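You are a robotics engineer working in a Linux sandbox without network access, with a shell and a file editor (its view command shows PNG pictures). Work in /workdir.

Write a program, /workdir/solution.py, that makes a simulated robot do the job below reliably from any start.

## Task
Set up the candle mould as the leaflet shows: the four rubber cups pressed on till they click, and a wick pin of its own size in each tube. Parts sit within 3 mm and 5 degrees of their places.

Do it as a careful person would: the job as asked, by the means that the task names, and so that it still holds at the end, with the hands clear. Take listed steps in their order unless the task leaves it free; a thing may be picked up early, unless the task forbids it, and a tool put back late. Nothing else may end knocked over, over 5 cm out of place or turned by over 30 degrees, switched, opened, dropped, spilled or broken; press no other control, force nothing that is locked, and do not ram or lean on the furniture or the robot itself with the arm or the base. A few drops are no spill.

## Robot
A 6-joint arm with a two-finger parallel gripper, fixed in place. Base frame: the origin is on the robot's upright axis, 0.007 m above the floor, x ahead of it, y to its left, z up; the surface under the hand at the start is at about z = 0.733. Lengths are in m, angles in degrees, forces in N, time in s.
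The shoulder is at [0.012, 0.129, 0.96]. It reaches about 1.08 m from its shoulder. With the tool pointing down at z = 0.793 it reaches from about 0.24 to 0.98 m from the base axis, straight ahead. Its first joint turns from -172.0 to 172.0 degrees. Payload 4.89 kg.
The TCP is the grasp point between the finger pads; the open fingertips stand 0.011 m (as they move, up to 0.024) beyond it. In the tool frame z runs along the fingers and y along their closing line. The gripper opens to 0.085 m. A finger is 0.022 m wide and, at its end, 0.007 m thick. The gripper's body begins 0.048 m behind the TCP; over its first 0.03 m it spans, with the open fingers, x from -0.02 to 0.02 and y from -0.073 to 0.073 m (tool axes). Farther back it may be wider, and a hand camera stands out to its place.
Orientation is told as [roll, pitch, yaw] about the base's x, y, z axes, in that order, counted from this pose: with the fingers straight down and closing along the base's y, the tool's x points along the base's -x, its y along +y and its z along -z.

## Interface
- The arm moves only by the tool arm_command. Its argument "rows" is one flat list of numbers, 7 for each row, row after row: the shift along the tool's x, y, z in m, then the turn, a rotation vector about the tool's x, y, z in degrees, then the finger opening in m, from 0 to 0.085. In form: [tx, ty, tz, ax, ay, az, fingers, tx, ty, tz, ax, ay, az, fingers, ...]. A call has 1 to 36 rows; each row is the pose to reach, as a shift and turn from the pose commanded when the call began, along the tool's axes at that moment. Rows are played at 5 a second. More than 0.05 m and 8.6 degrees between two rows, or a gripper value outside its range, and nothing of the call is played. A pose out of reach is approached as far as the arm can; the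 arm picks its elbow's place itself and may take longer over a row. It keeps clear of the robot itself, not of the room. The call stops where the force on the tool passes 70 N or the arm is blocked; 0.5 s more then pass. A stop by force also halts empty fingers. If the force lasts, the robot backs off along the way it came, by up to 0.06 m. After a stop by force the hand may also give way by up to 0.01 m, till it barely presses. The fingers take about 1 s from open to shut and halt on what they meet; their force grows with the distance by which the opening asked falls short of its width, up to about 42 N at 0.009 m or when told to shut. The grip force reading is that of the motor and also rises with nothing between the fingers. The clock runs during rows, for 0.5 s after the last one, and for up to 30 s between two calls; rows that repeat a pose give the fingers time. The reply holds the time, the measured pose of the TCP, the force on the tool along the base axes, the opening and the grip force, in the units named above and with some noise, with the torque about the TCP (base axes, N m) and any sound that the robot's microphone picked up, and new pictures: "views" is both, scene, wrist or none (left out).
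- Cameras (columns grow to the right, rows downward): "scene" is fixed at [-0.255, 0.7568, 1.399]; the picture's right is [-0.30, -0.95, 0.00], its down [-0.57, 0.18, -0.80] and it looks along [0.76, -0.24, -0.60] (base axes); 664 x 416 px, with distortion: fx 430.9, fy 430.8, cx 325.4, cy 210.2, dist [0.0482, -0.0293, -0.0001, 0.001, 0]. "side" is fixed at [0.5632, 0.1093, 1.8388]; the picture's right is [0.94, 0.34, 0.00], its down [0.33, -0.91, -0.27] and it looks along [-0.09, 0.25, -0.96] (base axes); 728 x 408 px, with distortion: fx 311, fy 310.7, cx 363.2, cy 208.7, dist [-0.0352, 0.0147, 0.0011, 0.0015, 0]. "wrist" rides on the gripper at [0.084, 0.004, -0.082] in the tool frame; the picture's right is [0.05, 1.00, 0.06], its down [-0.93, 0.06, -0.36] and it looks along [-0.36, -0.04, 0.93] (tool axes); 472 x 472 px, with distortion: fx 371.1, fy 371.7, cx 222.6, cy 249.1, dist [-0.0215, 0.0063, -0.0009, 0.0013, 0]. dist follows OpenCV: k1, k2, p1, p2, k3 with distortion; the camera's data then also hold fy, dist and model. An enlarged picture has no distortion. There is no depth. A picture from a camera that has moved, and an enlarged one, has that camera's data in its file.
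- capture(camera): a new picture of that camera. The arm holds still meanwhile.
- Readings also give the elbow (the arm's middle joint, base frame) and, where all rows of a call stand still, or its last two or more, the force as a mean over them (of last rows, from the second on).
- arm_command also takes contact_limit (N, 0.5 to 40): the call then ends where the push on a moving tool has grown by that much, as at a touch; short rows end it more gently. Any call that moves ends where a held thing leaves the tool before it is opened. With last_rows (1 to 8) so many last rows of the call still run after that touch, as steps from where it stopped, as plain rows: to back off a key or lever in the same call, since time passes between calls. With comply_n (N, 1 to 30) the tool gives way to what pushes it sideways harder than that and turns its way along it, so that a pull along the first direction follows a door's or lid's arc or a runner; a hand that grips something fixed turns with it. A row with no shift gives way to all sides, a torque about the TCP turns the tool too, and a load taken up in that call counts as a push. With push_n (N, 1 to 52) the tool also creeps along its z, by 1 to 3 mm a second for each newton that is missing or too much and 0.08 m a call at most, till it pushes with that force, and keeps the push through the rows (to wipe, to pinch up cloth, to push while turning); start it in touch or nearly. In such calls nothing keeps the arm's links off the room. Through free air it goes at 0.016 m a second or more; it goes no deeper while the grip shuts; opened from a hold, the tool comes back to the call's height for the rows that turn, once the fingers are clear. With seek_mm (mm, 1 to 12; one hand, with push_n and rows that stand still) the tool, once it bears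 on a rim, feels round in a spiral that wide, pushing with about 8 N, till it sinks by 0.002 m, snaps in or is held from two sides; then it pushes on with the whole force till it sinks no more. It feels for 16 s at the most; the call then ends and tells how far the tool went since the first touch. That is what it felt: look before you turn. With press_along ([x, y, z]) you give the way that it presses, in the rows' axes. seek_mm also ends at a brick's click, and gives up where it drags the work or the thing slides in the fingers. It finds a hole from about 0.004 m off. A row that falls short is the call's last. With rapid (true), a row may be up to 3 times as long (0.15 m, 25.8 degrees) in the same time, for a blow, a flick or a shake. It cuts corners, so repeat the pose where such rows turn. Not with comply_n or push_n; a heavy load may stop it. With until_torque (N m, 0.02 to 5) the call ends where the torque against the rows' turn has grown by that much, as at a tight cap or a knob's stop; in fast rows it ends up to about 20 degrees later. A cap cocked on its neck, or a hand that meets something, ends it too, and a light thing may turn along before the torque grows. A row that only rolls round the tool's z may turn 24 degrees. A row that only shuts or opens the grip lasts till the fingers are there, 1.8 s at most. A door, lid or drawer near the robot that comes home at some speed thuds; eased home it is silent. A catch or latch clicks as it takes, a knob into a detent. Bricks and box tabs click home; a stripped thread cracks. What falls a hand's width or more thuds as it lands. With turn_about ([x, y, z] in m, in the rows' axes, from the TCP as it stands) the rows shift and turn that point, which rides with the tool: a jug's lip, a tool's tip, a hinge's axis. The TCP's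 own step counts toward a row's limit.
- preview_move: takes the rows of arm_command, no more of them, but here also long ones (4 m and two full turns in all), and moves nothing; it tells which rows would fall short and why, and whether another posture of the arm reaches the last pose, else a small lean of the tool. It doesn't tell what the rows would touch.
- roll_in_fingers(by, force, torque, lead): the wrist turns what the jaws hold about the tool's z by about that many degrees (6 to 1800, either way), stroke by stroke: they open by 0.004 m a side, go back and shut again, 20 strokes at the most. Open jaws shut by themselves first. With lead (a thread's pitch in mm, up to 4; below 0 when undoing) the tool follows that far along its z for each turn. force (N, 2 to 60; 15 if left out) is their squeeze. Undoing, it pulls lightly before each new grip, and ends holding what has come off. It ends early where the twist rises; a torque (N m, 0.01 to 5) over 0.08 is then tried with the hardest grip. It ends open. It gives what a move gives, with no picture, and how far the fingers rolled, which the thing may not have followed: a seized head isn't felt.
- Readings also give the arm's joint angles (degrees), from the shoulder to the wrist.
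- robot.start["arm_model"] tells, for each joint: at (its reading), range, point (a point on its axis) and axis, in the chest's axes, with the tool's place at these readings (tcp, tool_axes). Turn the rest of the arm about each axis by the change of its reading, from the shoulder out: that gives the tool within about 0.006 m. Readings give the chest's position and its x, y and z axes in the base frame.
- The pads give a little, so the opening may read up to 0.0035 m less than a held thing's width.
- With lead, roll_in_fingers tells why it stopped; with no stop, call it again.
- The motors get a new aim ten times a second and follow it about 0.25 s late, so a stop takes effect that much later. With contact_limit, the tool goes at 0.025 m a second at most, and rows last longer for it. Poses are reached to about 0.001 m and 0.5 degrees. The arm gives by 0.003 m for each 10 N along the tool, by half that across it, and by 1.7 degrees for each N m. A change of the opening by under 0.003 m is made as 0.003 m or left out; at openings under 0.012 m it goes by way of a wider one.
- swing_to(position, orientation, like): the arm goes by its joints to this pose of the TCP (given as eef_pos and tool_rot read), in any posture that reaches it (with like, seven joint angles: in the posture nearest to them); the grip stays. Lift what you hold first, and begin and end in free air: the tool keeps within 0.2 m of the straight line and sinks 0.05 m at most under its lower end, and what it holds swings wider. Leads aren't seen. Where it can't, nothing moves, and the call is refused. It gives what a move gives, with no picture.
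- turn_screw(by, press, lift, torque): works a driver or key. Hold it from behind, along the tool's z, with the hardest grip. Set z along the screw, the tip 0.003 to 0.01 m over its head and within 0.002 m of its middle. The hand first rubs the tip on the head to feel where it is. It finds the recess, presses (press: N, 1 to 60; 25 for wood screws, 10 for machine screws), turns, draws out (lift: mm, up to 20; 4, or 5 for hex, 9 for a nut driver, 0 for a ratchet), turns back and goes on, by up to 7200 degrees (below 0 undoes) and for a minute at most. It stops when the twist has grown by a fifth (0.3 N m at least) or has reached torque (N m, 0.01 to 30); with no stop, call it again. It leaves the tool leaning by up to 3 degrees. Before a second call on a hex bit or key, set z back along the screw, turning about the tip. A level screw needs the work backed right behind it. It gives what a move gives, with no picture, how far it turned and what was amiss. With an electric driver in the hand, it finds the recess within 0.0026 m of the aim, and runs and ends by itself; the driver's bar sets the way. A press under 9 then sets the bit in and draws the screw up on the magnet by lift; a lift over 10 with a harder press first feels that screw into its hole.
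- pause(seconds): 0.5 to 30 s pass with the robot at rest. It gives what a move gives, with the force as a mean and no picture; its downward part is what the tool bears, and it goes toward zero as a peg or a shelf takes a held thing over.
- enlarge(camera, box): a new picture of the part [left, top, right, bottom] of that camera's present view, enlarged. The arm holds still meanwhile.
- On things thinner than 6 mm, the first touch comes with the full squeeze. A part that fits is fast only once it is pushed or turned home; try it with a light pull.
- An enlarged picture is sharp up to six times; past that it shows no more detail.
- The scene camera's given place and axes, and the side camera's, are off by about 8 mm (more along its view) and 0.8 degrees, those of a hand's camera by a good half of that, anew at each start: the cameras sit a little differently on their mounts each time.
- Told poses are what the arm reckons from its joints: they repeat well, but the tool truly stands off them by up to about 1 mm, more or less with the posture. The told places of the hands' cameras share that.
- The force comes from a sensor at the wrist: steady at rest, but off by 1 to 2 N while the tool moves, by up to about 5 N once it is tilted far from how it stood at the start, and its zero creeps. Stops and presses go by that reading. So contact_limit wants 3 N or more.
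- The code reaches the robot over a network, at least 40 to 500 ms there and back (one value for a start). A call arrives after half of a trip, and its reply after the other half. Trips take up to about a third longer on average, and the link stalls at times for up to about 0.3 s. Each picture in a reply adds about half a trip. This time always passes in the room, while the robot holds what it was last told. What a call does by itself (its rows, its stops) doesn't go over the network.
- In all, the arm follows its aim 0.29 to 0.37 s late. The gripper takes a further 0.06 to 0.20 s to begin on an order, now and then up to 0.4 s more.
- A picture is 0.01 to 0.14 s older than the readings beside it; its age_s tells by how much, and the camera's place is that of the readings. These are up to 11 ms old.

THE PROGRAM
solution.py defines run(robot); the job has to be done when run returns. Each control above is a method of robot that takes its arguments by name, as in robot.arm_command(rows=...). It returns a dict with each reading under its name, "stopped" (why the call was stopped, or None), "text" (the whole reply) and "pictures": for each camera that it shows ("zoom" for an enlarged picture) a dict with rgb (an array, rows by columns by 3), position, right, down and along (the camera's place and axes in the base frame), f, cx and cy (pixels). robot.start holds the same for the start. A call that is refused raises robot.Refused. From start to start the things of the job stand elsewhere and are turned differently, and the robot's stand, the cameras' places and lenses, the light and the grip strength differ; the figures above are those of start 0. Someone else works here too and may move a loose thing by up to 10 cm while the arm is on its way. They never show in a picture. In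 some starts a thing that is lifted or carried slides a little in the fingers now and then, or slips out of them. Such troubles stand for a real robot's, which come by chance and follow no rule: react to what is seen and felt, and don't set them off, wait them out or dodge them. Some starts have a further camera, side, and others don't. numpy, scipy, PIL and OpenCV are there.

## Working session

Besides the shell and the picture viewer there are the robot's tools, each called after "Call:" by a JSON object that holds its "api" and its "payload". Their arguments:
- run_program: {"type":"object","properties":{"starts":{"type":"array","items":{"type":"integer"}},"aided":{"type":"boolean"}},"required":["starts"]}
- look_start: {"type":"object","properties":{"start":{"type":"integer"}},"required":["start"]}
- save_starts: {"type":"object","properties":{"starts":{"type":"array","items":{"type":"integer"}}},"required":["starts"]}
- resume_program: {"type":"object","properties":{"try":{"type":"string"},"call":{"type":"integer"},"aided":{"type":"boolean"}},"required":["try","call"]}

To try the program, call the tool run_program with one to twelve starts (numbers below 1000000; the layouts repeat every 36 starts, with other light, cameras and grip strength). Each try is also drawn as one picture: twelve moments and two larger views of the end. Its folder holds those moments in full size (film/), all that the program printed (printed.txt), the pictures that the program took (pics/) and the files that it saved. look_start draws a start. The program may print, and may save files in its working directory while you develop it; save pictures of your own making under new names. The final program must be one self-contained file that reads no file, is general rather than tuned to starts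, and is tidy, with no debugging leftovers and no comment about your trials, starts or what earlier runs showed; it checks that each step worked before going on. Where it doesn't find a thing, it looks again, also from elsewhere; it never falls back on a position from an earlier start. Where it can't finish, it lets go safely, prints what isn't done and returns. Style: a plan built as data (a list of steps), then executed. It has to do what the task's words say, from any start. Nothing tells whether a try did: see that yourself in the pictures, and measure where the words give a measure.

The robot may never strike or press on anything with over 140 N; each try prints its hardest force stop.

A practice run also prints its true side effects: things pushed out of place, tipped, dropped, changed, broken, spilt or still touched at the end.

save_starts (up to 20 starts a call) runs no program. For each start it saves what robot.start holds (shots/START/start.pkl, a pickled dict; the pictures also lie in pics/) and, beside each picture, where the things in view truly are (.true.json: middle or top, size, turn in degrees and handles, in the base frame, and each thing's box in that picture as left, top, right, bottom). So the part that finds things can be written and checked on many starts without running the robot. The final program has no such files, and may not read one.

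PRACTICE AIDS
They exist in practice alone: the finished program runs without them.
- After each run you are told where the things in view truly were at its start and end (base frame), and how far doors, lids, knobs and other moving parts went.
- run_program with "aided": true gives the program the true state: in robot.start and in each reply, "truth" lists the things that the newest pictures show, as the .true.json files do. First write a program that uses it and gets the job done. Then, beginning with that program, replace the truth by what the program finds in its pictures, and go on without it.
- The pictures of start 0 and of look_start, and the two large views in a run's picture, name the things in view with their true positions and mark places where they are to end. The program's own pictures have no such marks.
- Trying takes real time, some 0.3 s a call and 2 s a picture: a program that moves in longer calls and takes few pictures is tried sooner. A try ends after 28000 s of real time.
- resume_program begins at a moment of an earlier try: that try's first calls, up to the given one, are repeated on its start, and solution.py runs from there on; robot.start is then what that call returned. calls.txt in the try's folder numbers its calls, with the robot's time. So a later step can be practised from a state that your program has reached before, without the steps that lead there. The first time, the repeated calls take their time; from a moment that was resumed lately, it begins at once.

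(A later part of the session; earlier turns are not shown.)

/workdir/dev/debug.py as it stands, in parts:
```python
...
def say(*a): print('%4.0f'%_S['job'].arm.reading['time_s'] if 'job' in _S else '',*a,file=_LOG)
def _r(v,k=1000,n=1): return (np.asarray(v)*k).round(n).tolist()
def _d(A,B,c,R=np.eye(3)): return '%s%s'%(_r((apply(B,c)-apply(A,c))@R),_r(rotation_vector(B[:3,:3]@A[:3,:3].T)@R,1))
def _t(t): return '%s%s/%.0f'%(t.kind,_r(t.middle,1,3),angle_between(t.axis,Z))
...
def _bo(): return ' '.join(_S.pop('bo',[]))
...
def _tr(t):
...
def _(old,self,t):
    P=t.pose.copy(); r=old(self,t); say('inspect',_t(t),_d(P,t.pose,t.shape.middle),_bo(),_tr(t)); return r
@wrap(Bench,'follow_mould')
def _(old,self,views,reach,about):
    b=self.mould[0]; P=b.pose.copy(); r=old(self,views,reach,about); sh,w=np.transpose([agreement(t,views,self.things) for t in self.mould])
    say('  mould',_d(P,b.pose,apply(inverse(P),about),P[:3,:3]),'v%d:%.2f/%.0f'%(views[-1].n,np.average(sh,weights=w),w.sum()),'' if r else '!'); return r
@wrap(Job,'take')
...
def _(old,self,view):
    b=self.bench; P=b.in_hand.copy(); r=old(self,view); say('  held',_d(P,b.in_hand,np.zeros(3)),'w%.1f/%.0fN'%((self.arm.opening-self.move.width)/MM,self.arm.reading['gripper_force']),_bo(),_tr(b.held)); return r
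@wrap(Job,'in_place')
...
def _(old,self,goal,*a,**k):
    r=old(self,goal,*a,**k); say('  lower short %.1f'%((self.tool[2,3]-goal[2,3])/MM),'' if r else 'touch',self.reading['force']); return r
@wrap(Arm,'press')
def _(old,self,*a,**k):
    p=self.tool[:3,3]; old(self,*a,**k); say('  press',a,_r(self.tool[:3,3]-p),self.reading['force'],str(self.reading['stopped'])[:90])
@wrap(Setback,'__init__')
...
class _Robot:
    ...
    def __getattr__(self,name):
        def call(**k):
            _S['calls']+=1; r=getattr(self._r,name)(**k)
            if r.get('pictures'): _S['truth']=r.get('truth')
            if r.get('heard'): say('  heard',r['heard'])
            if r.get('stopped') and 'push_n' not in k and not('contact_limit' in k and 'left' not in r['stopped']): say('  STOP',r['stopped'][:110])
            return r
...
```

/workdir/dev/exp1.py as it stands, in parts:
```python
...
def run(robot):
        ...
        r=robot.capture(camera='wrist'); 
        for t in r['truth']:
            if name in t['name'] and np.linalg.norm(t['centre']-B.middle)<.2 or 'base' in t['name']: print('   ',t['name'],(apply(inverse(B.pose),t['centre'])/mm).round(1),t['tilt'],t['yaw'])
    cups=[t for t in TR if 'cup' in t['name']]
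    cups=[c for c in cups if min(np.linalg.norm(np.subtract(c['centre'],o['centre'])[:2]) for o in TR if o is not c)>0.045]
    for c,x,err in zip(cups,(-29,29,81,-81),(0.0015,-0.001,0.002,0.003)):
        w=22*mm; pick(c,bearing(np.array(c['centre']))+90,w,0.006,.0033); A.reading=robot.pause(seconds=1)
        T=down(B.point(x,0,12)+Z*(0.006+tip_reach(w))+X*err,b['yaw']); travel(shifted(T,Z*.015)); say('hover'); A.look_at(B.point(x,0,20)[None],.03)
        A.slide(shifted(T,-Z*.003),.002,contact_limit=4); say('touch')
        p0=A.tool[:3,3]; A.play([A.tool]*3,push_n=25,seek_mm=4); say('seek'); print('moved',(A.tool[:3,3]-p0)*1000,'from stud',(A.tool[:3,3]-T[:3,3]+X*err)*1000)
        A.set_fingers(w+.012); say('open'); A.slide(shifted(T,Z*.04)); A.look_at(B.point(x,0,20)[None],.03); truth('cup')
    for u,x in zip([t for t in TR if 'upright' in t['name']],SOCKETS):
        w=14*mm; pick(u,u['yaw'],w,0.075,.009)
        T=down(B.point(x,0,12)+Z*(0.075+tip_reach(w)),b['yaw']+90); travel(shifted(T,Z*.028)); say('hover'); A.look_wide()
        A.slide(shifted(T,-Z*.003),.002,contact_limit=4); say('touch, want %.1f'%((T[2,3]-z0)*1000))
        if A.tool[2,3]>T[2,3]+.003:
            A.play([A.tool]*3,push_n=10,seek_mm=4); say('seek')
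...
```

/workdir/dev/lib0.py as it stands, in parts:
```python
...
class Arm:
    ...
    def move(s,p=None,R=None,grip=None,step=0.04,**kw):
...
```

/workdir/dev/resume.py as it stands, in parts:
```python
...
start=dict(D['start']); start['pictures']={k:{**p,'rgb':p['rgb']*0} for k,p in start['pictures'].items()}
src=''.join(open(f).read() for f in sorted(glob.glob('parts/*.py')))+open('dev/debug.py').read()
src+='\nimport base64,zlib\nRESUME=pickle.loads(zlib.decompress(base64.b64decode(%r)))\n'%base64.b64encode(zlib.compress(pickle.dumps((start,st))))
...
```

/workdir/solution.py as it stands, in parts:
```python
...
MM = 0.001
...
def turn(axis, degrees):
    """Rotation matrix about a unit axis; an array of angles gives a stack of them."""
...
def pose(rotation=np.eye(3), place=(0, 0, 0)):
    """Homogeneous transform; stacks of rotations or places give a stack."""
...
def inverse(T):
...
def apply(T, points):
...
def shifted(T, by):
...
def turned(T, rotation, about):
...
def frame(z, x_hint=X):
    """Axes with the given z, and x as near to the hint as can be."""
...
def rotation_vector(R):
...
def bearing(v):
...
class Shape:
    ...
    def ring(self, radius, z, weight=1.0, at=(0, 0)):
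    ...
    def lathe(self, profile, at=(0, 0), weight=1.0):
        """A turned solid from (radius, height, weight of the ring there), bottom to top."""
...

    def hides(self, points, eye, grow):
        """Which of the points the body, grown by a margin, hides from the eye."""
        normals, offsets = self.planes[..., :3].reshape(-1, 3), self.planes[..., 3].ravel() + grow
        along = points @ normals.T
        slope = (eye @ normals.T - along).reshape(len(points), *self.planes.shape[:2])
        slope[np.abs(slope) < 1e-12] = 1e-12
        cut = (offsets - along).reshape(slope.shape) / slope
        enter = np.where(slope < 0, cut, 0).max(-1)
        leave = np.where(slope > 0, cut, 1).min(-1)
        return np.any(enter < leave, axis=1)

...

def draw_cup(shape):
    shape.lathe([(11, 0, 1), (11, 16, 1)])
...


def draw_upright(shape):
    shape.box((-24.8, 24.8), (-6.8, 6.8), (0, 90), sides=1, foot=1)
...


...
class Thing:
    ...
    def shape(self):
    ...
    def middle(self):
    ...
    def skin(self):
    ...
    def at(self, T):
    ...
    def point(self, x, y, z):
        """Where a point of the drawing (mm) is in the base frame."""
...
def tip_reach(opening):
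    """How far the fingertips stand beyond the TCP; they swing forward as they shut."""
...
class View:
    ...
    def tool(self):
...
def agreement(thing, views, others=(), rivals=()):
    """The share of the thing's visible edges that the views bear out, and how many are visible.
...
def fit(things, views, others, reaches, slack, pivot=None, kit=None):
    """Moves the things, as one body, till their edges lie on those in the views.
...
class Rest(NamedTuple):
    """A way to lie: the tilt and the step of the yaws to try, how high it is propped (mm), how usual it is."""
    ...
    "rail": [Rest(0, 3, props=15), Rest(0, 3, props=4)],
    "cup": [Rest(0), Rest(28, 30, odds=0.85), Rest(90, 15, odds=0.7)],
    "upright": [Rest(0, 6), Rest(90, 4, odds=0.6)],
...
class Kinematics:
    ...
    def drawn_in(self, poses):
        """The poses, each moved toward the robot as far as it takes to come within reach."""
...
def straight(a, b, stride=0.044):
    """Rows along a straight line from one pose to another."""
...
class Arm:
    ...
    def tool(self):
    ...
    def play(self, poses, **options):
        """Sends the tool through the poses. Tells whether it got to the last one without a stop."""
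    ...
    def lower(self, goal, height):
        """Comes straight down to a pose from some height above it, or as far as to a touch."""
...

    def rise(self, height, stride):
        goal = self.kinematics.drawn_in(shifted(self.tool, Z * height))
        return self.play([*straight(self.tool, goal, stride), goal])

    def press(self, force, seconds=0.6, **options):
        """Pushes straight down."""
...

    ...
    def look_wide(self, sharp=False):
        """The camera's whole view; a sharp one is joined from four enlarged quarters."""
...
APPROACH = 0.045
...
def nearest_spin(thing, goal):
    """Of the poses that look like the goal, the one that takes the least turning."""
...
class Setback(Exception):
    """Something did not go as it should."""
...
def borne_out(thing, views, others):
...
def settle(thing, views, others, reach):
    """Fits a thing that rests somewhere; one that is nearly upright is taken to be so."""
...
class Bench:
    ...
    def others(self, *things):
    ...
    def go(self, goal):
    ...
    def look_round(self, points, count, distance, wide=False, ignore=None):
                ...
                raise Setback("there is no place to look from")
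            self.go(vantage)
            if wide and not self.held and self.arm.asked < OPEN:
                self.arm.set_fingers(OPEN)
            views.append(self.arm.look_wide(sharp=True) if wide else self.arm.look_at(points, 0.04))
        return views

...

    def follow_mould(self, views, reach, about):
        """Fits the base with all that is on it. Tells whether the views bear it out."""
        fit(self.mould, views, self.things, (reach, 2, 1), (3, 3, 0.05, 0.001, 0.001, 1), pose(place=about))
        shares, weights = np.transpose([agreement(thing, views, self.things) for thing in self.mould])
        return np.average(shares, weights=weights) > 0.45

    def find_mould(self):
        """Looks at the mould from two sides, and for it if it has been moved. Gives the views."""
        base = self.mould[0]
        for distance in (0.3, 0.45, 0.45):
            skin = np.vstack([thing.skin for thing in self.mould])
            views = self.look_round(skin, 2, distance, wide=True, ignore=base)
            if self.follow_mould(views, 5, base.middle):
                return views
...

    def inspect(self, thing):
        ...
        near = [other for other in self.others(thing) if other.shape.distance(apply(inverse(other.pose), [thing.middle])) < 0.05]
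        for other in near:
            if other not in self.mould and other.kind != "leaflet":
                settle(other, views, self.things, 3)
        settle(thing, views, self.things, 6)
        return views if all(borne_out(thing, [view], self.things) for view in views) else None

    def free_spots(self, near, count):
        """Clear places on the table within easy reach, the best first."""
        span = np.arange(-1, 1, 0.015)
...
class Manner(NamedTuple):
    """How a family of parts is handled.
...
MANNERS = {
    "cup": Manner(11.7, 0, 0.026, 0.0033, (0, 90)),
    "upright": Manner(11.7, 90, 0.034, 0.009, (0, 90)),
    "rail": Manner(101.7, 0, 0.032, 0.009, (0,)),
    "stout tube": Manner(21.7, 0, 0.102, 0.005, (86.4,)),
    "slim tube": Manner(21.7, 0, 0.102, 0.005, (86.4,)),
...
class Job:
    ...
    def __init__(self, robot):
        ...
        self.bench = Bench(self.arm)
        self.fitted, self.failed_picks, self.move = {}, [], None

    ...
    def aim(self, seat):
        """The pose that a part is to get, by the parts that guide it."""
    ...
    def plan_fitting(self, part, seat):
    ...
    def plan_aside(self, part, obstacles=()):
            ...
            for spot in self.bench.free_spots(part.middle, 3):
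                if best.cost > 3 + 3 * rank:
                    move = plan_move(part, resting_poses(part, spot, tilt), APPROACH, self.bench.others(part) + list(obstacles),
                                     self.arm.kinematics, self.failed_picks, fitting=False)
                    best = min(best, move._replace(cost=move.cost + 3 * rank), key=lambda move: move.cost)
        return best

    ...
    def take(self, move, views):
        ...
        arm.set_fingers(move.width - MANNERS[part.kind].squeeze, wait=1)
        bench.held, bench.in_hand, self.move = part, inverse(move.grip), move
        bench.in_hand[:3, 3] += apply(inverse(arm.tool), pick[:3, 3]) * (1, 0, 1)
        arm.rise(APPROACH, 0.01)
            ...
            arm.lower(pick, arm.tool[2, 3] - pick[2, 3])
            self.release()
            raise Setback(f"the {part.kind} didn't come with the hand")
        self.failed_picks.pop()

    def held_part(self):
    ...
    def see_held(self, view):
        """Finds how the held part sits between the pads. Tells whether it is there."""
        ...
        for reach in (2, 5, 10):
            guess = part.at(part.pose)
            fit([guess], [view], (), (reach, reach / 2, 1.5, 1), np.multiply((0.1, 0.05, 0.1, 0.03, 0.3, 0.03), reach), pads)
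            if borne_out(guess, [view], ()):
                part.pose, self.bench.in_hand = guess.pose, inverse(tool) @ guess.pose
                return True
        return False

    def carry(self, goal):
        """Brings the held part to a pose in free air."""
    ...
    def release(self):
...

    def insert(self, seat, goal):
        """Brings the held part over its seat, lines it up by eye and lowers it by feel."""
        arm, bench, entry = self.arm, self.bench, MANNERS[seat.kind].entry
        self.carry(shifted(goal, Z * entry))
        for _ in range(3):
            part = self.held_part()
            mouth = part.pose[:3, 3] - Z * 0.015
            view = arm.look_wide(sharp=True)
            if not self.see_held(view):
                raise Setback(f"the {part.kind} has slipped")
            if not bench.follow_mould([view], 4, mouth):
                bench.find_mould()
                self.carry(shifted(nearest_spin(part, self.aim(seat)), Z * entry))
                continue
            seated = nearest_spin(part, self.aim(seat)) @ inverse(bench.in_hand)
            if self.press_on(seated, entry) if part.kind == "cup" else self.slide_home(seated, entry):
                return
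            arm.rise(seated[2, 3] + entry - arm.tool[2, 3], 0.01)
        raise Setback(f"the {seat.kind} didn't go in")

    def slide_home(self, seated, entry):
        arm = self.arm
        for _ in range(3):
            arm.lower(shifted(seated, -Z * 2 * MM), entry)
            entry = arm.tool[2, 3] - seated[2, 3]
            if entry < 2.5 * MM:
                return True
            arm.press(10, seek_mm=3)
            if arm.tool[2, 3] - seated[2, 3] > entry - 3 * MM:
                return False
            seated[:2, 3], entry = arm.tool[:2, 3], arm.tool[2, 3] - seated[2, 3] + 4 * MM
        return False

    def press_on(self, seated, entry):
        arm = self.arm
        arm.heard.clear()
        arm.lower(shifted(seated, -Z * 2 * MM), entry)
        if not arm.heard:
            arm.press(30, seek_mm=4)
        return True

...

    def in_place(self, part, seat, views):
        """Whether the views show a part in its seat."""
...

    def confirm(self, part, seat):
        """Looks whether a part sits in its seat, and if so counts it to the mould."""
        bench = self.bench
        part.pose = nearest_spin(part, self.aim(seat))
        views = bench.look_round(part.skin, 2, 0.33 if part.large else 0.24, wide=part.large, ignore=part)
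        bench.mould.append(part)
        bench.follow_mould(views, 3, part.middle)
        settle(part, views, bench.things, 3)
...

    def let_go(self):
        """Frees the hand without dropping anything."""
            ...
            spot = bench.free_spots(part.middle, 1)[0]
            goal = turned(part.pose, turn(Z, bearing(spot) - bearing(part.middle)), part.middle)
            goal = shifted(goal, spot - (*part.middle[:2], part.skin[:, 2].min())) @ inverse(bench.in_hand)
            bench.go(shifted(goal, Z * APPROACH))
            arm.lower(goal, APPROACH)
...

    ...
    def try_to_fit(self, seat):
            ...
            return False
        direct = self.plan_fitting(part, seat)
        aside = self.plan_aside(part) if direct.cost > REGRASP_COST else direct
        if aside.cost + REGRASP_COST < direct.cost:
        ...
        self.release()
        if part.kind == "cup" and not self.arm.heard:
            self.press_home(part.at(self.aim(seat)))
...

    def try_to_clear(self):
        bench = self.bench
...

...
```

View /workdir/v/x.png

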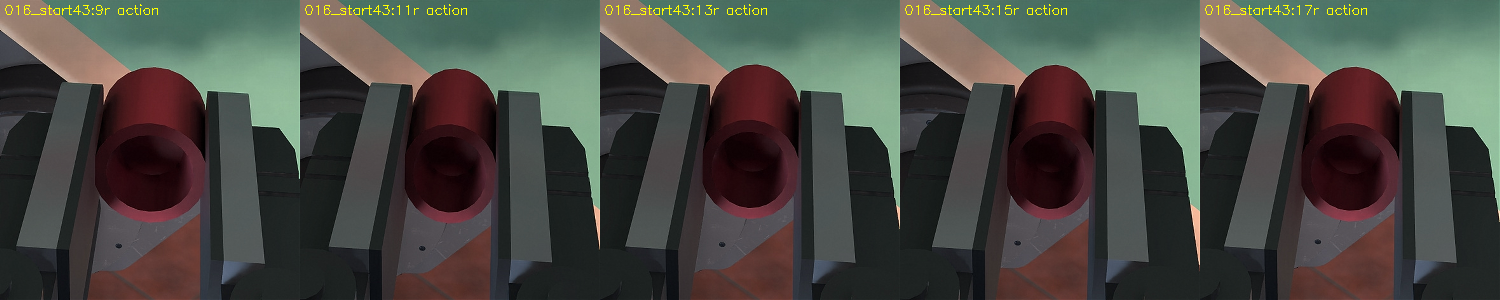

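```bash
cd /workdir && cat > dev/ed.py <<'EOF'
import glob
def _f(k): return glob.glob('/workdir/parts/%s*.py'%k)[0] if isinstance(k,int) else k
def sub(f,a,b):
    f=_f(f); s=open(f).read(); assert s.count(a)>=1,(f,a); open(f,'w').write(s.replace(a,b))
def span(f,a,b,new):
    f=_f(f); s=open(f).read(); i=s.index(a); j=s.index(b,i+1) if b else len(s); open(f,'w').write(s[:i]+new+s[j:])
EOF
python - <<'EOF'
exec(open('dev/ed.py').read())
sub(10,'''    def hides(self''','''    def flatten(self, share):
        """Squashes what is drawn so far along y."""
        self.planes[..., 1] /= share
        self.creases[:, [1, 4]] *= share
        self.flanks = self.flanks[:0]

    def hides(self''')
span(20,'def draw_cup','def draw_upright','''def draw_cup(shape, state=None):
    shape.lathe([(11, 0, 1), (11, 16, 1)])
    shape.ring(8.4, 16)
    shape.ring(4.6, 0)
    if state == "squeezed":
        shape.flatten(0.75)


''')
sub(35,"Rest(90, 15, odds=0.7)],","Rest(90, 15, odds=0.7), Rest(180, odds=0.7)],")
span(40,'    def rise(','    def press','''    def rise(self, height, stride):
        goal = self.kinematics.drawn_in(shifted(self.tool, Z * height))
        return any(self.play([*straight(self.tool, goal, stride), goal]) for _ in range(2))

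''')
span(70,'    def follow_mould','    def find_mould','''    def follow_mould(self, views, reach, about):
        """Fits the base with all that is on it. Tells whether the views bear it out."""
        before = [thing.pose for thing in self.mould]
        slack = (3, 3, 0.5 if len(views) > 1 else 0.001, 0.001, 0.001, 1)
        fit(self.mould, views, self.things, (reach, 2, 1), slack, pose(place=about))
        shares, weights = np.transpose([agreement(thing, views, self.things) for thing in self.mould])
        if np.average(shares, weights=weights) > 0.4:
            return True
        for thing, T in zip(self.mould, before):
            thing.pose = T
        return False

''')
sub(70,'''        for other in near:
''','''        if set(near) & set(self.mould):
            self.follow_mould(views, 3, thing.middle)
        for other in near:
''')
sub(70,'''        settle(thing, views, self.things, 6)
''','''        settle(thing, views, self.things, 6)
        if thing.kind == "cup":
            flipped = thing.at(turned(thing.pose, turn(thing.pose[:3, 0], 180), thing.middle))
            thing.pose = max(thing, flipped, key=lambda guess: agreement(guess, views, self.others(thing))[0]).pose
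''')
sub(70,'''            self.go(vantage)
''','''            self.go(vantage)
            if self.held:
                self.held.pose = self.arm.tool @ self.in_hand
''')
sub(80,'"cup": Manner(11.7, 0, 0.026, 0.0033','"cup": Manner(12, 0, 0.026, 0.008')
sub(80,"3 + 3 * rank","3 + 6 * rank"); sub(80,"move.cost + 3 * rank","move.cost + 6 * rank")
sub(80,'''            self.release()
            raise Setback(f"the {part.kind} didn't come''','''            self.release()
            part.pose = pick @ inverse(move.grip)
            raise Setback(f"the {part.kind} didn't come''')
sub(80,"        bench.held, bench.in_hand, self.move = part, inverse(move.grip), move\n","        bench.held, bench.in_hand, self.move, self.taken_from = part, inverse(move.grip), move, part.pose\n")
sub(80,"self.fitted, self.failed_picks, self.move = {}, [], None","self.fitted, self.pressed, self.failed_picks = {}, set(), []\n        self.move = self.taken_from = None")
sub(80,'''            guess = part.at(part.pose)
            fit([guess], [view], (), (''','''            guess = Thing("squeezed cup" if part.kind == "cup" else part.kind, part.pose, part.kit)
            if part.kind == "cup":
                guess.pose = pose(frame(part.axis, np.cross(tool[:3, 1], part.axis)), part.pose[:3, 3])
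            fit([guess], [view], self.bench.others(part), (''')
sub(80,'''            if borne_out(guess, [view], ()):
                part.pose, self.bench.in_hand = guess.pose, inverse(tool) @ guess.pose
''','''            if borne_out(guess, [view], self.bench.others(part)):
                part.pose = nearest_spin(part, guess.pose)
                self.bench.in_hand = inverse(tool) @ part.pose
''')
span(80,'    def insert(','    def in_place','''    def insert(self, seat, goal):
        """Brings the held part over its seat, lines it up by eye and lowers it by feel."""
        arm, bench, entry = self.arm, self.bench, MANNERS[seat.kind].entry
        peek = -0.08 * goal[:3, 1] * np.sign(goal[:3, 1] @ goal[:3, 3]) * (seat.kind == "rail")
        for _ in range(3):
            self.carry(shifted(goal, Z * entry + peek))
            part, view = self.held_part(), arm.look_wide(sharp=True)
            if not self.see_held(view):
                raise Setback(f"the {part.kind} has slipped")
            if not bench.follow_mould([view], 5, goal[:3, 3]):
                self.let_go()
                bench.find_mould()
                raise Setback("the mould was moved")
            goal = nearest_spin(part, self.aim(seat))
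            seated = goal @ inverse(bench.in_hand)
            if self.slide_home(seated, entry, 9 * MM if seat.kind == "cup" else 2.5 * MM):
                return
            arm.rise(seated[2, 3] + entry - arm.tool[2, 3], 0.01)
        raise Setback(f"the {seat.kind} didn't go in")

    def slide_home(self, seated, height, tolerance):
        arm = self.arm
        for _ in range(3):
            arm.lower(shifted(seated, -Z * 2 * MM), height + 2 * MM)
            stuck = arm.tool[2, 3] - seated[2, 3]
            if stuck < tolerance:
                return True
            arm.press(8, seek_mm=3)
            seated[:2, 3], height = arm.tool[:2, 3], arm.tool[2, 3] - seated[2, 3]
            if height < tolerance or height > stuck - 3 * MM:
                return height < tolerance
        return False

    def press_home(self, cup):
        """Presses a cup that stands on its stud with the fingertips, harder and harder till it clicks."""
        arm, R = self.arm, (self.move.goal @ self.move.grip)[:3, :3]
        arm.asked = 0.012
        tips = R @ (-np.clip(R[2, 0] * 0.12, -0.01, 0.01), 0, tip_reach(arm.asked))
        touch = pose(R, cup.point(0, 0, 13) - tips)
        self.bench.go(shifted(touch, Z * 0.025))
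        arm.heard.clear()
        if arm.lower(touch, 0.025) and arm.force[2] < 2:
            raise Setback("the fingers missed the cup")
        for force in (14, 26, 38, 46, 52):
            if not arm.heard:
                arm.press(force, seconds=1.6)
        self.pressed.add(cup)
        arm.rise(APPROACH, 0.01)

''')
span(80,'    def confirm(','    def let_go','')
sub(80,'''            goal = turned(part.pose, turn(Z, bearing(spot) - bearing(part.middle)), part.middle)
            goal = shifted(goal, spot - (*part.middle[:2], part.skin[:, 2].min())) @ inverse(bench.in_hand)
''','''            lying = part.at(pose(turn(Z, bearing(spot) - bearing(self.taken_from[:3, 3]))) @ self.taken_from)
            goal = shifted(lying.pose, spot - (*lying.middle[:2], lying.skin[:, 2].min()))
            goal = (self.taken_from if part.large else goal) @ inverse(bench.in_hand)
''')
sub(80,'''        direct = self.plan_fitting(part, seat)
''','''        if part.kind == "cup" and part not in self.pressed and np.linalg.norm(part.middle[:2] - self.aim(seat)[:2, 3]) < 2 * MM:
            self.press_home(part)
            part.pose = self.aim(seat)
            return False
        if self.in_place(part, seat, views):
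            self.fitted[seat] = part
            bench.mould.append(part)
            return True
        direct = self.plan_fitting(part, seat)
''')
span(80,'''        if part.kind == "cup" and not self.arm.heard''','    def try_to_clear','''        part.pose = nearest_spin(part, self.aim(seat))
        return False

''')
sub('dev/debug.py',"say('inspect',_t(t),_d(P,t.pose,t.shape.middle),_bo(),_tr(t))","say('inspect',_t(t),_r(t.middle-apply(P,t.shape.middle)),' '.join(_bo().split()[-2:]),_tr(t))")
sub('dev/debug.py',"say('  held',_d(P,b.in_hand,np.zeros(3)),","say('  held',_r((apply(b.in_hand@inverse(P),Z*.016)-Z*.016)[::2]),'%.1f'%rotation_vector(b.in_hand[:3,:3]@P[:3,:3].T)[1],")
sub('dev/debug.py',"say('  mould',_d(P,b.pose,apply(inverse(P),about),P[:3,:3]),","say('  mould',_d(P,b.pose,apply(inverse(P),about),P[:3,:3]).split('][')[0]+']',")
sub('dev/debug.py',"str(self.reading['stopped'])[:90]","str(self.reading['stopped']).split(': ')[-1].split(';')[0][:70]")
sub('dev/debug.py',"r['stopped'][:110]","r['stopped'].split(';')[0][11:90]")
sub('dev/debug.py',"def _r(v,k=1000,n=1): return (np.asarray(v)*k).round(n).tolist()","def _r(v,k=1000,n=1): return '['+' '.join('%g'%(x+0) for x in (np.asarray(v)*k).round(n))+']'")
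sub('dev/debug.py',"'touch',self.reading['force'])","'touch')")
EOF
cat parts/*.py dev/debug.py > solution.py
```

```text
(no output)
```

Call:
{"api": "run_program", "payload": {"starts": [38,43]}}

```text
start 38: the program ran to its end; ended at 964 s after 548 calls; force stops 0; side effects: none; picture: runs/017_start38/film.png
truly, at the start (base frame, m): candle mould base middle [0.674, 0.549, 0.758], turned 59.0 degrees; oak upright middle [0.286, 0.772, 0.802], turned 140.0 degrees; oak upright middle [0.384, 0.685, 0.802], turned 138.0 degrees; holed rail middle [0.383, 0.783, 0.763], turned -42.0 degrees; slim pewter tube middle [0.773, 0.335, 0.762], turned -133.0 degrees; slim wick pin middle [0.647, 0.413, 0.757], turned 95.0 degrees; stout pewter tube middle [0.908, 0.099, 0.795], turned 160.0 degrees; stout wick pin middle [0.807, 0.122, 0.754], turned -122.0 degrees; stout pewter tube middle [1.036, 0.261, 0.795], turned -49.0 degrees; stout wick pin middle [0.763, 0.174, 0.754], turned 93.0 degrees; slim pewter tube middle [0.632, 0.272, 0.754], turned 45.0 degrees; slim wick pin middle [0.735, 0.274, 0.764], turned -133.0 degrees; rubber cup middle [0.389, 0.882, 0.75], turned 130.0 degrees; rubber cup middle [0.355, 0.556, 0.75], turned 24.0 degrees; rubber cup middle [0.359, 0.644, 0.758], turned 60.0 degrees; rubber cup middle [0.326, 0.739, 0.758], turned -57.0 degrees
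truly, at the end (base frame, m): candle mould base middle [0.673, 0.549, 0.758], turned 59.0 degrees; oak upright middle [0.733, 0.647, 0.805], turned 149.0 degrees; oak upright middle [0.614, 0.452, 0.805], turned -31.0 degrees; holed rail middle [0.674, 0.549, 0.844], turned 59.0 degrees; slim pewter tube middle [0.773, 0.335, 0.762], turned -133.0 degrees; slim wick pin middle [0.47, 0.515, 0.751], turned 102.0 degrees; stout pewter tube middle [0.688, 0.572, 0.816], turned -20.0 degrees; stout wick pin middle [0.807, 0.122, 0.754], turned -122.0 degrees; stout pewter tube middle [1.036, 0.261, 0.795], turned -49.0 degrees; stout wick pin middle [0.763, 0.174, 0.754], turned 93.0 degrees; slim pewter tube middle [0.632, 0.272, 0.754], turned 45.0 degrees; slim wick pin middle [0.735, 0.274, 0.764], turned -133.0 degrees; rubber cup middle [0.713, 0.614, 0.761], turned 94.0 degrees; rubber cup middle [0.634, 0.484, 0.761], turned 1.0 degrees; rubber cup middle [0.659, 0.526, 0.761], turned 67.0 degrees; rubber cup middle [0.688, 0.572, 0.761], turned 15.0 degrees
Stopped, as it took too many attempts. Not done: fit the stout tube at -29 mm; fit the stout tube at +29 mm; fit the slim tube at -81 mm; fit the slim tube at +81 mm; fit the stout pin at -29 mm; fit the stout pin at +29 mm; fit the slim pin at -81 mm; fit the slim pin at +81 mm; check the finished mould.

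start 43: the program ran to its end; ended at 1458 s after 670 calls; force stops 0; side effects: none; picture: runs/017_start43/film.png
truly, at the start (base frame, m): candle mould base middle [0.603, 0.466, 0.745], turned 41.0 degrees; oak upright middle [0.281, 0.78, 0.789], turned 139.0 degrees; oak upright middle [0.379, 0.695, 0.789], turned 139.0 degrees; holed rail middle [0.378, 0.792, 0.751], turned -41.0 degrees; slim pewter tube middle [0.786, 0.508, 0.742], turned -99.0 degrees; slim wick pin middle [0.705, 0.333, 0.752], turned 41.0 degrees; stout pewter tube middle [0.817, 0.126, 0.782], turned 121.0 degrees; stout wick pin middle [1.009, 0.316, 0.741], turned -43.0 degrees; stout pewter tube middle [0.948, 0.372, 0.782], turned -96.0 degrees; stout wick pin middle [0.889, 0.183, 0.741], turned 113.0 degrees; slim pewter tube middle [0.714, 0.416, 0.749], turned 42.0 degrees; slim wick pin middle [0.735, 0.218, 0.745], turned -164.0 degrees; rubber cup middle [0.159, 0.698, 0.738], turned 17.0 degrees; rubber cup middle [0.336, 0.665, 0.745], turned 138.0 degrees; rubber cup middle [0.457, 0.64, 0.738], turned -55.0 degrees; rubber cup middle [0.341, 0.724, 0.745], turned 83.0 degrees
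truly, at the end (base frame, m): candle mould base middle [0.603, 0.466, 0.745], turned 41.0 degrees; oak upright middle [0.688, 0.54, 0.792], turned -49.0 degrees; oak upright middle [0.518, 0.391, 0.792], turned 131.0 degrees; holed rail middle [0.603, 0.466, 0.83], turned 41.0 degrees; slim pewter tube middle [0.547, 0.416, 0.802], turned 56.0 degrees; slim wick pin middle [0.547, 0.417, 0.846], turned 164.0 degrees; stout pewter tube middle [0.583, 0.448, 0.802], turned 103.0 degrees; stout wick pin middle [0.624, 0.484, 0.846], turned -149.0 degrees; stout pewter tube middle [0.624, 0.484, 0.802], turned -20.0 degrees; stout wick pin middle [0.584, 0.448, 0.846], turned -156.0 degrees; slim pewter tube middle [0.66, 0.515, 0.802], turned 146.0 degrees; slim wick pin middle [0.66, 0.516, 0.846], turned -153.0 degrees; rubber cup middle [0.546, 0.416, 0.749], turned -105.0 degrees; rubber cup middle [0.623, 0.483, 0.749], turned -176.0 degrees; rubber cup middle [0.583, 0.448, 0.749], turned 66.0 degrees; rubber cup middle [0.659, 0.515, 0.749], turned -145.0 degrees
The candle mould is set up.
```

```bash
cd /workdir; grep -vE "inspect|lower short -?0\.[0-9] $" runs/017_start43/out.txt | sed -e 's/ v[0-9]*:/ /g' -e 's/ call [0-9]*//' -e 's/^ *[0-9]* *//' -e 's/fit the //' | tr '\n' '|' | sed -e 's/==/\n/g' -e 's/ *| */|/g' | cut -c1-900
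```

```text
 find the base and the parts|search 1/1 2s leaflet[0.707 0.951 0.861]/60:0.84|search 1/1 3s rail[0.378 0.792 0.749]/0:1.95|search 1/1 3s rack[0.795 0.341 0.752]/1:2.09|search 1/1 2s tray[0.33 0.736 0.741]/0:0.95|search 14/14 26s|
 move parts away that lie on or against the base|
 cup at -81 mm|NOT in place cup -81 [-106.4 467 -10.8][0 0 0] 0.94/189|take cost 0.1 hold 0 tilt 0>0 open +22|held [0.4 0.4] 0.0 w-5.2/13N 0.93/110 0.87/69|held [-0.2 -0.2] 0.0 w-5.2/12N 0.77/71|mould [0.1 0.6 0] 0.69/149|lower short 3.8 touch|mould [-0.2 -0.4 0.1] 0.76/245|lower short 2.4 touch|press (14,) [0.2 0.1 -0.3] [-2.9, -1.5, 13.7] None|heard snap|press (26,) [-0.3 -0.4 -0.9] [-6.6, -3.7, 27.4] None|mould [0.1 0 0] 0.84/256|in_place cup -81 [0.2 -0.2 0.3][0 0 0] 0.95/188|
 cup at -29 mm|NOT in place cup -29 [32 226.6 -11.1][0 0 0] 0.94/188|take cost 0.1 hold 0 tilt 0>0 open +22|held [-0.1 -0.1] 0.1 w-5.2/13N 0.93/109 0.87/68|held [0 0] 0.0 w-5.2/13N 0.87/69|mould [0.1 0.3 0] 0.82/280|lower short 6.5 touch|mould [0.2 0 0.1] 0.87/318|lower short 2.5 touch|press (14,) [0.4 0.1 -0.3] [-1.9, -1.4, 13.6] None|heard snap|press (26,) [0.6 0.1 -1.1] [-3.0, -3.1, 26.3] None|STOP row 2: the held thing left the tool|mould [0.1 0.1 0.1] 0.86/320|in_place cup -29 [0 -0.1 0.6][0 0 0] 0.94/188|
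 cup at +29 mm|NOT in place cup 29 [-97.8 325.6 -4.1][0 0 0] 0.94/188|take cost 0.3 hold 0 tilt 10>10 open +22|held [0.3 0.3] 0.1 w-5.6/12N 0.94/110 0.88/73|held [0.2 0.2] 0.0 w-5.6/12N 0.84/71|mould [0 0.1 0] 0.85/379|lower short 2.8 touch|mould [-0.3 0 -0.5] 0.86/307|lower short 2.9 touch|press (14,) [0.6 0.1 -0.7] [-2.3, -1.3, 13.7] None|heard snap|press (26,) [-0.3 -0.1 -1.1] [-5.9, -2.4, 27.7] None|mould [0.2 -0.1 0] 0.86/306|in_place cup 29 [0 -0.1 0.6][0 0 0] 0.94/188|
 cup at +81 mm|NOT in place cup 81 [-102.4 366.3 -3.1][0 0 0] 0.94/189|take cost 0.3 hold 0 tilt 0>0 open +22|held [0 0] 0.4 w-5.6/14N 0.92/110 0.78/67|held [0.2 0.2] 0.4 w-5.6/14N 0.82/68|mould [-0.3 0.1 0] 0.83/300|lower short 7.1 touch|mould [0 -0.2 0.2] 0.81/316|lower short 2.8 touch|press (14,) [0.5 0 -0.3] [-2.3, -2.3, 13.7] None|heard snap|press (26,) [-0.5 -0.3 -1.5] [-4.0, -4.9, 24.9] None|mould [0.2 0 -0.2] 0.80/316|in_place cup 81 [0 0.1 0.8][0 0 0] 0.93/189|
 upright at -122 mm|NOT in place upright -122 [95.2 319.8 -2.9][0 0 7.8] 0.78/253|take cost 0.1 hold 0 tilt 0>0 open +22|held [-0.1 -0.1] -0.0 w0.1/31N 0.81/108 0.73/92|held [0 0] 0.1 w0.1/30N 0.71/93|mould [-0.5 -0.2 0] 0.85/399|lower short 3.0 touch|mould [0 0.3 0.3] 0.86/586|in_place upright -122 [0.4 -0.5 -0.1][0 0 0] 0.75/258|
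 upright at +122 mm|NOT in place upright 122 [-148 447.4 -3.5][0 0 8.2] 0.79/253|take cost 0.1 hold 0 tilt 0>0 open +22|held [0 0] -0.3 w0.1/30N 0.79/108 0.80/93|held [0.1 0.1] 0.0 w0.1/30N 0.75/92|mould [0.5 -0.8 0] 0.80/313|lower short 19.1 touch|press (8,) [-2 -1.7 -17.2] [1.3, 1.6, 0.9] it sank and bears again, or is held from two sides|mould [-0.3 0.4 -0.4] 0.86/458|in_place upright 122 [0.3 -0.2 0.3][0 0 0.4] 0.75/259|
 rail at +0 mm|NOT in place rail 0 [44.4 394 -79.7][0 0 -81.9] 0.84/870|take cost 0.1 hold 0 tilt 0>0 open +22|held [0.2 0.2] -0.5 w-0.1/31N 0.85/274 0.82/165|held [-0.2 0.1] 0.3 w-0.1/30N 0.82/166|mould [0.1 0.1 0] 0.86/485|lower short 2.1 touch|in_place rail 0 [0.1 -0.8 -0.2][0 0 0.1] 0.80/741|
 stout tube at -29 mm|NOT in place stout tube -29 [-34.6 -396.5 -19.6][0 0 0] 0.80/444|take cost 0.6 hold 0 tilt 0>0 open +22|held [0.3 0.3] 0.0 w-1.5/18N 0.86/197 0.70/149|held [-0.1 0] -0.0 w-1.5/18N 0.74/150|mould [0.4 0.2 0] 0.72/704|lower short 2.6 touch|mould [-0.6 0 0.3] 0.80/1008|in_place stout tube -29 [1 -0.5 0.5][0 0 0] 0.87/371|
 stout tube at +29 mm|NOT in place stout tube 29 [172.3 -298 -19.9][0 0 0] 0.83/395|take cost 1.6 hold 0 tilt 20>20 open +22|held [0 0] 0.2 w-1.5/18N 0.81/212 0.78/176|held [0.2 0.3] 0.1 w-1.5/18N 0.81/177|mould [0.2 -0.2 0] 0.79/714|lower short 33.3 touch|press (8,) [1.1 1.3 -31.6] [-3.9, -2.1, 10.5] None|mould [-0.1 0.4 0.2] 0.82/1136|in_place stout tube 29 [1 -0.4 0.3][0 0 0] 0.88/373|
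 slim tube at -81 mm|mould [0.8 0.1 -0.6] 0.57/95|NOT in place slim tube -81 [240.4 -88.4 -59.4][79.4 35.7 20.9] 0.74/372|take cost 0.1 hold 1 tilt 4>4 open +22|held [0 0.1] 0.0 w0.0/22N 0.73/191 0.81/160|held [-0.3 -0.2] 0.0 w0.0/22N 0.78/161|lower short 1.6 touch|NOT in place slim tube -81 [90.5 152.2 -59.7][-85.5 -11.9 -0.2] 0.79/348|take cost 3.3 hold 0 tilt 26>60 open +22|held [0.2 0.2] 0.0 w-1.4/18N 0.78/166 0.77/92|held [-0.2 -0.2] -0.0 w-1.4/18N 0.79/90|mould [0.3 1 0] 0.80/423|lower short 2.9 touch|mould [-0.6 -0.8 0.2] 0.78/1177|in_place slim tube -81 [0.4 -0.5 0.8][0 0 0] 0.87/307|
 slim tube at +81 mm|NOT in place slim tube 81 [-23.7 -110.5 -52.8][84.3 18 -16.3] 0.79/371|take cost 4.2 hold 5 tilt 4>4 open +14|STOP row 5: the held thing left the tool|held [0 0] 0.0 w-2.8/31N 0.78/134 0.12/135! 0.12/135! 0.13/142!|SETBACK the slim tube didn't come with the hand|search 1/1 2s slim tube[0.702 0.428 0.749]/71:0.96|NOT in place slim tube 81 [-24.9 -93.4 -51.8][70.2 11.4 -0.1] 0.82/345|take cost 1.4 hold 4 tilt 1>16 open +22|held [0.1 0.1] -0.4 w-0.4/21N 0.87/182 0.80/154|held [-0.3 -0.1] 0.1 w-0.4/22N 0.74/156|lower short 1.0 touch|NOT in place slim tube 81 [-80.7 150 -60.1][-85.6 -12.4 -0.2] 0.77/348|take cost 3.7 hold 0 tilt 47>40 open +22|held [-0.2 -0.1] -0.3 w-2.2/18N 0.76/195 0.83/161|held [0.2 0.2] 0.1 w-2.2/18N 0.86/161|mould [0.2 0.7 0] 0.77/345|lower short 2.5 touch|mould [-0.3 -0.6 0.3] 0.78/1218|in_place slim tube 81 [0.8 0 0.5][0 0 0] 0.86/301|
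 stout pin at -29 mm|NOT in place stout pin -29 [234.7 -379.9 -103.9][9.9 -67.2 2.9] 0.82/350|take cost 2.4 hold 0 tilt 38>30 open +32|held [0.3 0.2] -0.3 w-0.3/21N 0.84/177 0.81/136|heard thud|STOP row 13: the held thing left the tool|held [0 0] 0.0 w-5.1/0N 0.01/130! 0.01/130! 0.02/130!|SETBACK the stout pin didn't get to its place|NOT in place stout pin -29 [56.9 -400.9 -103.9][15.4 66.3 -2] 0.88/367|take cost 3.8 hold 0 tilt 2>70 open +32|held [-0.1 0] -0.3 w-0.3/21N 0.89/182 0.90/166|held [0.3 0.2] -0.2 w-0.3/21N 0.88/166|mould [0.2 0.7 0] 0.78/541|lower short 2.0 touch|mould [-0.3 -0.2 0.1] 0.82/1273|in_place stout pin -29 [1 -1.1 0.6][0 0 0] 0.86/263|
 stout pin at +29 mm|search 1/1 2s stout pin[1.024 0.26 0.742]/68:1.21|NOT in place stout pin 29 [156.9 -432.1 -103.3][-63 26 -3] 0.83/332|take cost 2.8 hold 3 tilt 32>4 open +14|held [0 0.1] 0.1 w-0.4/22N 0.90/178 0.90/174|held [-0.4 -0.3] 0.0 w-0.4/21N 0.51/173|lower short 1.4|NOT in place stout pin 29 [-33.3 150 -104.1][-67.4 -10.3 -1.6] 0.86/337|take cost 2.4 hold 0 tilt 38>30 open +32|STOP row 6: the held thing left the tool|held [-0.9 -0.6] -2.6 w-5.5/0N 0.86/166 0.30/42! 0.49/26|held [0 0] 0.0 w-5.5/0N 0.11/23! 0.33/26! 0.32/26!|SETBACK the stout pin has slipped|mould [0.1 -0.3 0.2] 0.79/777|search 1/1 2s stout pin[0.536 0.551 0.742]/68:1.29|NOT in place stout pin 29 [-20.8 108.8 -104.3][-67 -12.6 -2.7] 0.85/360|take cost 2.4 hold 0 tilt 38>30 open +32|held [0.2 0.1] -0.3 w-0.3/22N 0.88/177 0.89/137|held [-0.2 -0.1] -0.0 w-0.3/22N 0.82/137|mould [0.2 0.1 0] 0.77/1277|lower short 2
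 slim pin at -81 mm|NOT in place slim pin -81 [64.9 -167.9 -93.3][-9.7 -147.2 103.1] 0.79/310|take cost 5.5 hold 3 tilt 15>46 open +32|held [-0.1 -0.2] 0.1 w0.1/22N 0.88/119 0.84/153|held [0.1 -0.1] 0.1 w0.1/22N 0.88/152|lower short 1.5|NOT in place slim pin -81 [70.2 149.7 -107.1][-73.5 -10.5 -2.4] 0.82/312|take cost 2.5 hold 0 tilt 24>50 open +32|held [0 0] -0.0 w0.1/22N 0.87/153 0.87/117|held [-0.2 -0.2] 0.3 w0.1/22N 0.88/119|mould [0 0.4 0] 0.77/662|lower short 2.8 touch|mould [-0.2 -0.5 0.1] 0.80/1155|in_place slim pin -81 [0.8 -0.6 0.5][0 0 0] 0.80/191|
 slim pin at +81 mm|NOT in place slim pin 81 [-137.5 -273.6 -100.3][-68.4 -128.2 -100.2] 0.86/309|take cost 1.4 hold 1 tilt 21>15 open +22|held [0.1 0.1] -0.1 w-0.2/22N 0.90/153 0.81/133|held [-0.3 -0.3] 0.1 w-0.2/22N 0.79/133|lower short 1.3|NOT in place slim pin 81 [-81.1 148.1 -106.4][-59.6 -44.3 -3.6] 0.83/303|take cost 2.5 hold 0 tilt 24>50 open +32|held [0 0] -0.1 w-0.3/21N 0.85/154 0.87/117|held [0.3 0.2] -0.2 w-0.3/21N 0.87/117|mould [0.2 -0.2 0] 0.77/608|lower short 2.4 touch|mould [0.1 0.2 0.1] 0.81/897|in_place slim pin 81 [0.8 0.2 0.5][0 0 0] 0.82/203|
 check the finished mould|mould [0 -0.1 0.1] 0.76/3153|in_place upright -122 [0.6 -0.3 0.6][0 0 0.2] 0.69/168|in_place upright 122 [-0.1 0.1 0.5][0 0 0.4] 0.61/164|in_place rail 0 [0.6 -0.5 -0.2][0 0 0] 0.73/472|in_place stout tube -29 [0.7 -1 2][0 0 0] 0.68/180|in_place stout tube 29 [1 -0.3 0.7][0 0 0] 0.78/200|in_place slim tube -81 [0.4 -0.3 0.7][0 0 0] 0.85/164|in_place slim tube 81 [0.8 0 0.7][0 0 0] 0.82/155|in_place stout pin -29 [1.1 -1 0.6][0 0 0] 0.81/263|in_place stout pin 29 [1.6 -0.6 0.6][0 0 0] 0.78/249|in_place slim pin -81 [0.8 -0.4 0.7][0 0 0] 0.77/206|in_place slim pin 81 [0.9 0.4 0.7][0 0 0] 0.79/190|END cpu 135|
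```

```bash
cd /workdir && grep -E "==|touch|press|heard|STOP|SETB" runs/017_start38/out.txt | sed -e 's/ call [0-9]*//' -e 's/^ *[0-9]* *//' -e 's/fit the //' -e 's/\[[^]]*,[^]]*\] None//' | tr '\n' '|' | sed -e 's/==/\n/g' | cut -c1-400; grep -A22 "== fit the stout tube" runs/017_start38/out.txt | cut -c1-130
```

```text
 find the base and the parts|
 move parts away that lie on or against the base|lower short 2.1 touch|
 cup at -81 mm|lower short 7.0 touch|lower short 2.4 touch|heard snap|press (14,) [0.2 0.5 -1.3] |
 cup at -29 mm|lower short 7.4 touch|lower short 2.4 touch|press (14,) [0.4 0.4 -0.3] |heard snap|press (26,) [-0.4 -0.1 -1.1] |
 cup at +29 mm|lower short 8.1 touch|lower short 3.2 touch|press (14,) [0.5 0.4 -0.4] |heard snap|press (26,) [-0.6 -0.3 -1.1] |
 cup at +81 mm|lower short 3.9 touch|lower short 1.7 touch|press (14,) [0.1 0.4 -0.5] |heard snap|press (26,) [-0.4 -0.2 -1.1] |
 upright at -122 mm|lower short 2.8 touch|
 upright at +122 mm|lower short 19.7 touch|press (8,) [-1.2 -2.1 -17.9] [1.5, 0.9, 0.4] it sank and bears again, or is held from two sides|
 rail at +0 mm|lower short 16.0 touch|press (8,) [-0.7 1.2 -13.4] |
 stout tube at -29 mm|lower short 2.0 touch|lower short 33.4 touch|press (8,) [-0.8 2 -33.6] |lower short 1.9 touch|lower short 2.4 touch|lower short 1.9 touch|lower short 2.4 touch|lower short 1.6 touch|lower short 33.6 touch|press (8,) [-0.4 -0.3 -31.9] [-0.1, 0.2, 0.4] it sank and bears again, or is held from two sides|lower short 2.2 touch|lower short 34.3 touch|press (8,) [-0.2 -0.6 -32] [0.4
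 584 == fit the stout tube at -29 mm call 359
 594 inspect stout tube[0.908 0.099 0.795]/0 [0.3 0.1 -0.1] v88:0.65/221 v89:0.66/223 
 594   NOT in place stout tube -29 [-235 -434.3 -20.1][0 0 0] v89:0.67/444 
 594 take cost 0.8 hold 0 tilt 0>0 open +14 call 363
 600   lower short -0.4 
 604   held [-0.1 -0.2] -0.3 w-1.9/20N v90:0.76/198 v91:0.71/150 
 609   held [0.1 0.2] 0.1 w-1.9/20N v92:0.66/150 
 609   mould [0.8 0.2 0] v92:0.67/369 
 615   lower short 2.0 touch
 626   mould [-0.9 -0.3 0.7] v94:0.75/1116 
 626 inspect stout tube[0.688 0.572 0.816]/0 [0.2 -0.3 1] v93:0.74/193 v94:0.80/194 
 626   NOT in place stout tube -29 [54.5 0.1 0.3][0 0 0] v94:0.78/387 
 626 take cost 0.8 hold 0 tilt 0>0 open +22 call 381
 640   lower short 0.4 
 645   held [-0.1 0] 0.1 w-1.5/21N v95:0.77/180 v96:0.75/144 
 650   held [0.1 0.1] -0.0 w-1.5/20N v97:0.67/152 
 650   mould [1 0.2 0] v97:0.67/365 
 655   lower short 33.4 touch
 675   press (8,) [-0.8 2 -33.6] [1.1, -3.1, 5.8] None
 688   mould [-1.2 0 -0.2] v99:0.75/994 
 688 inspect stout tube[0.687 0.572 0.816]/0 [-0.6 0.1 0.1] v98:0.82/181 v99:0.75/191 
 688   NOT in place stout tube -29 [54.7 0.8 0.3][0 0 0] v99:0.79/372 
 688 take cost 0.8 hold 0 tilt 0>0 open +22 call 401
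```

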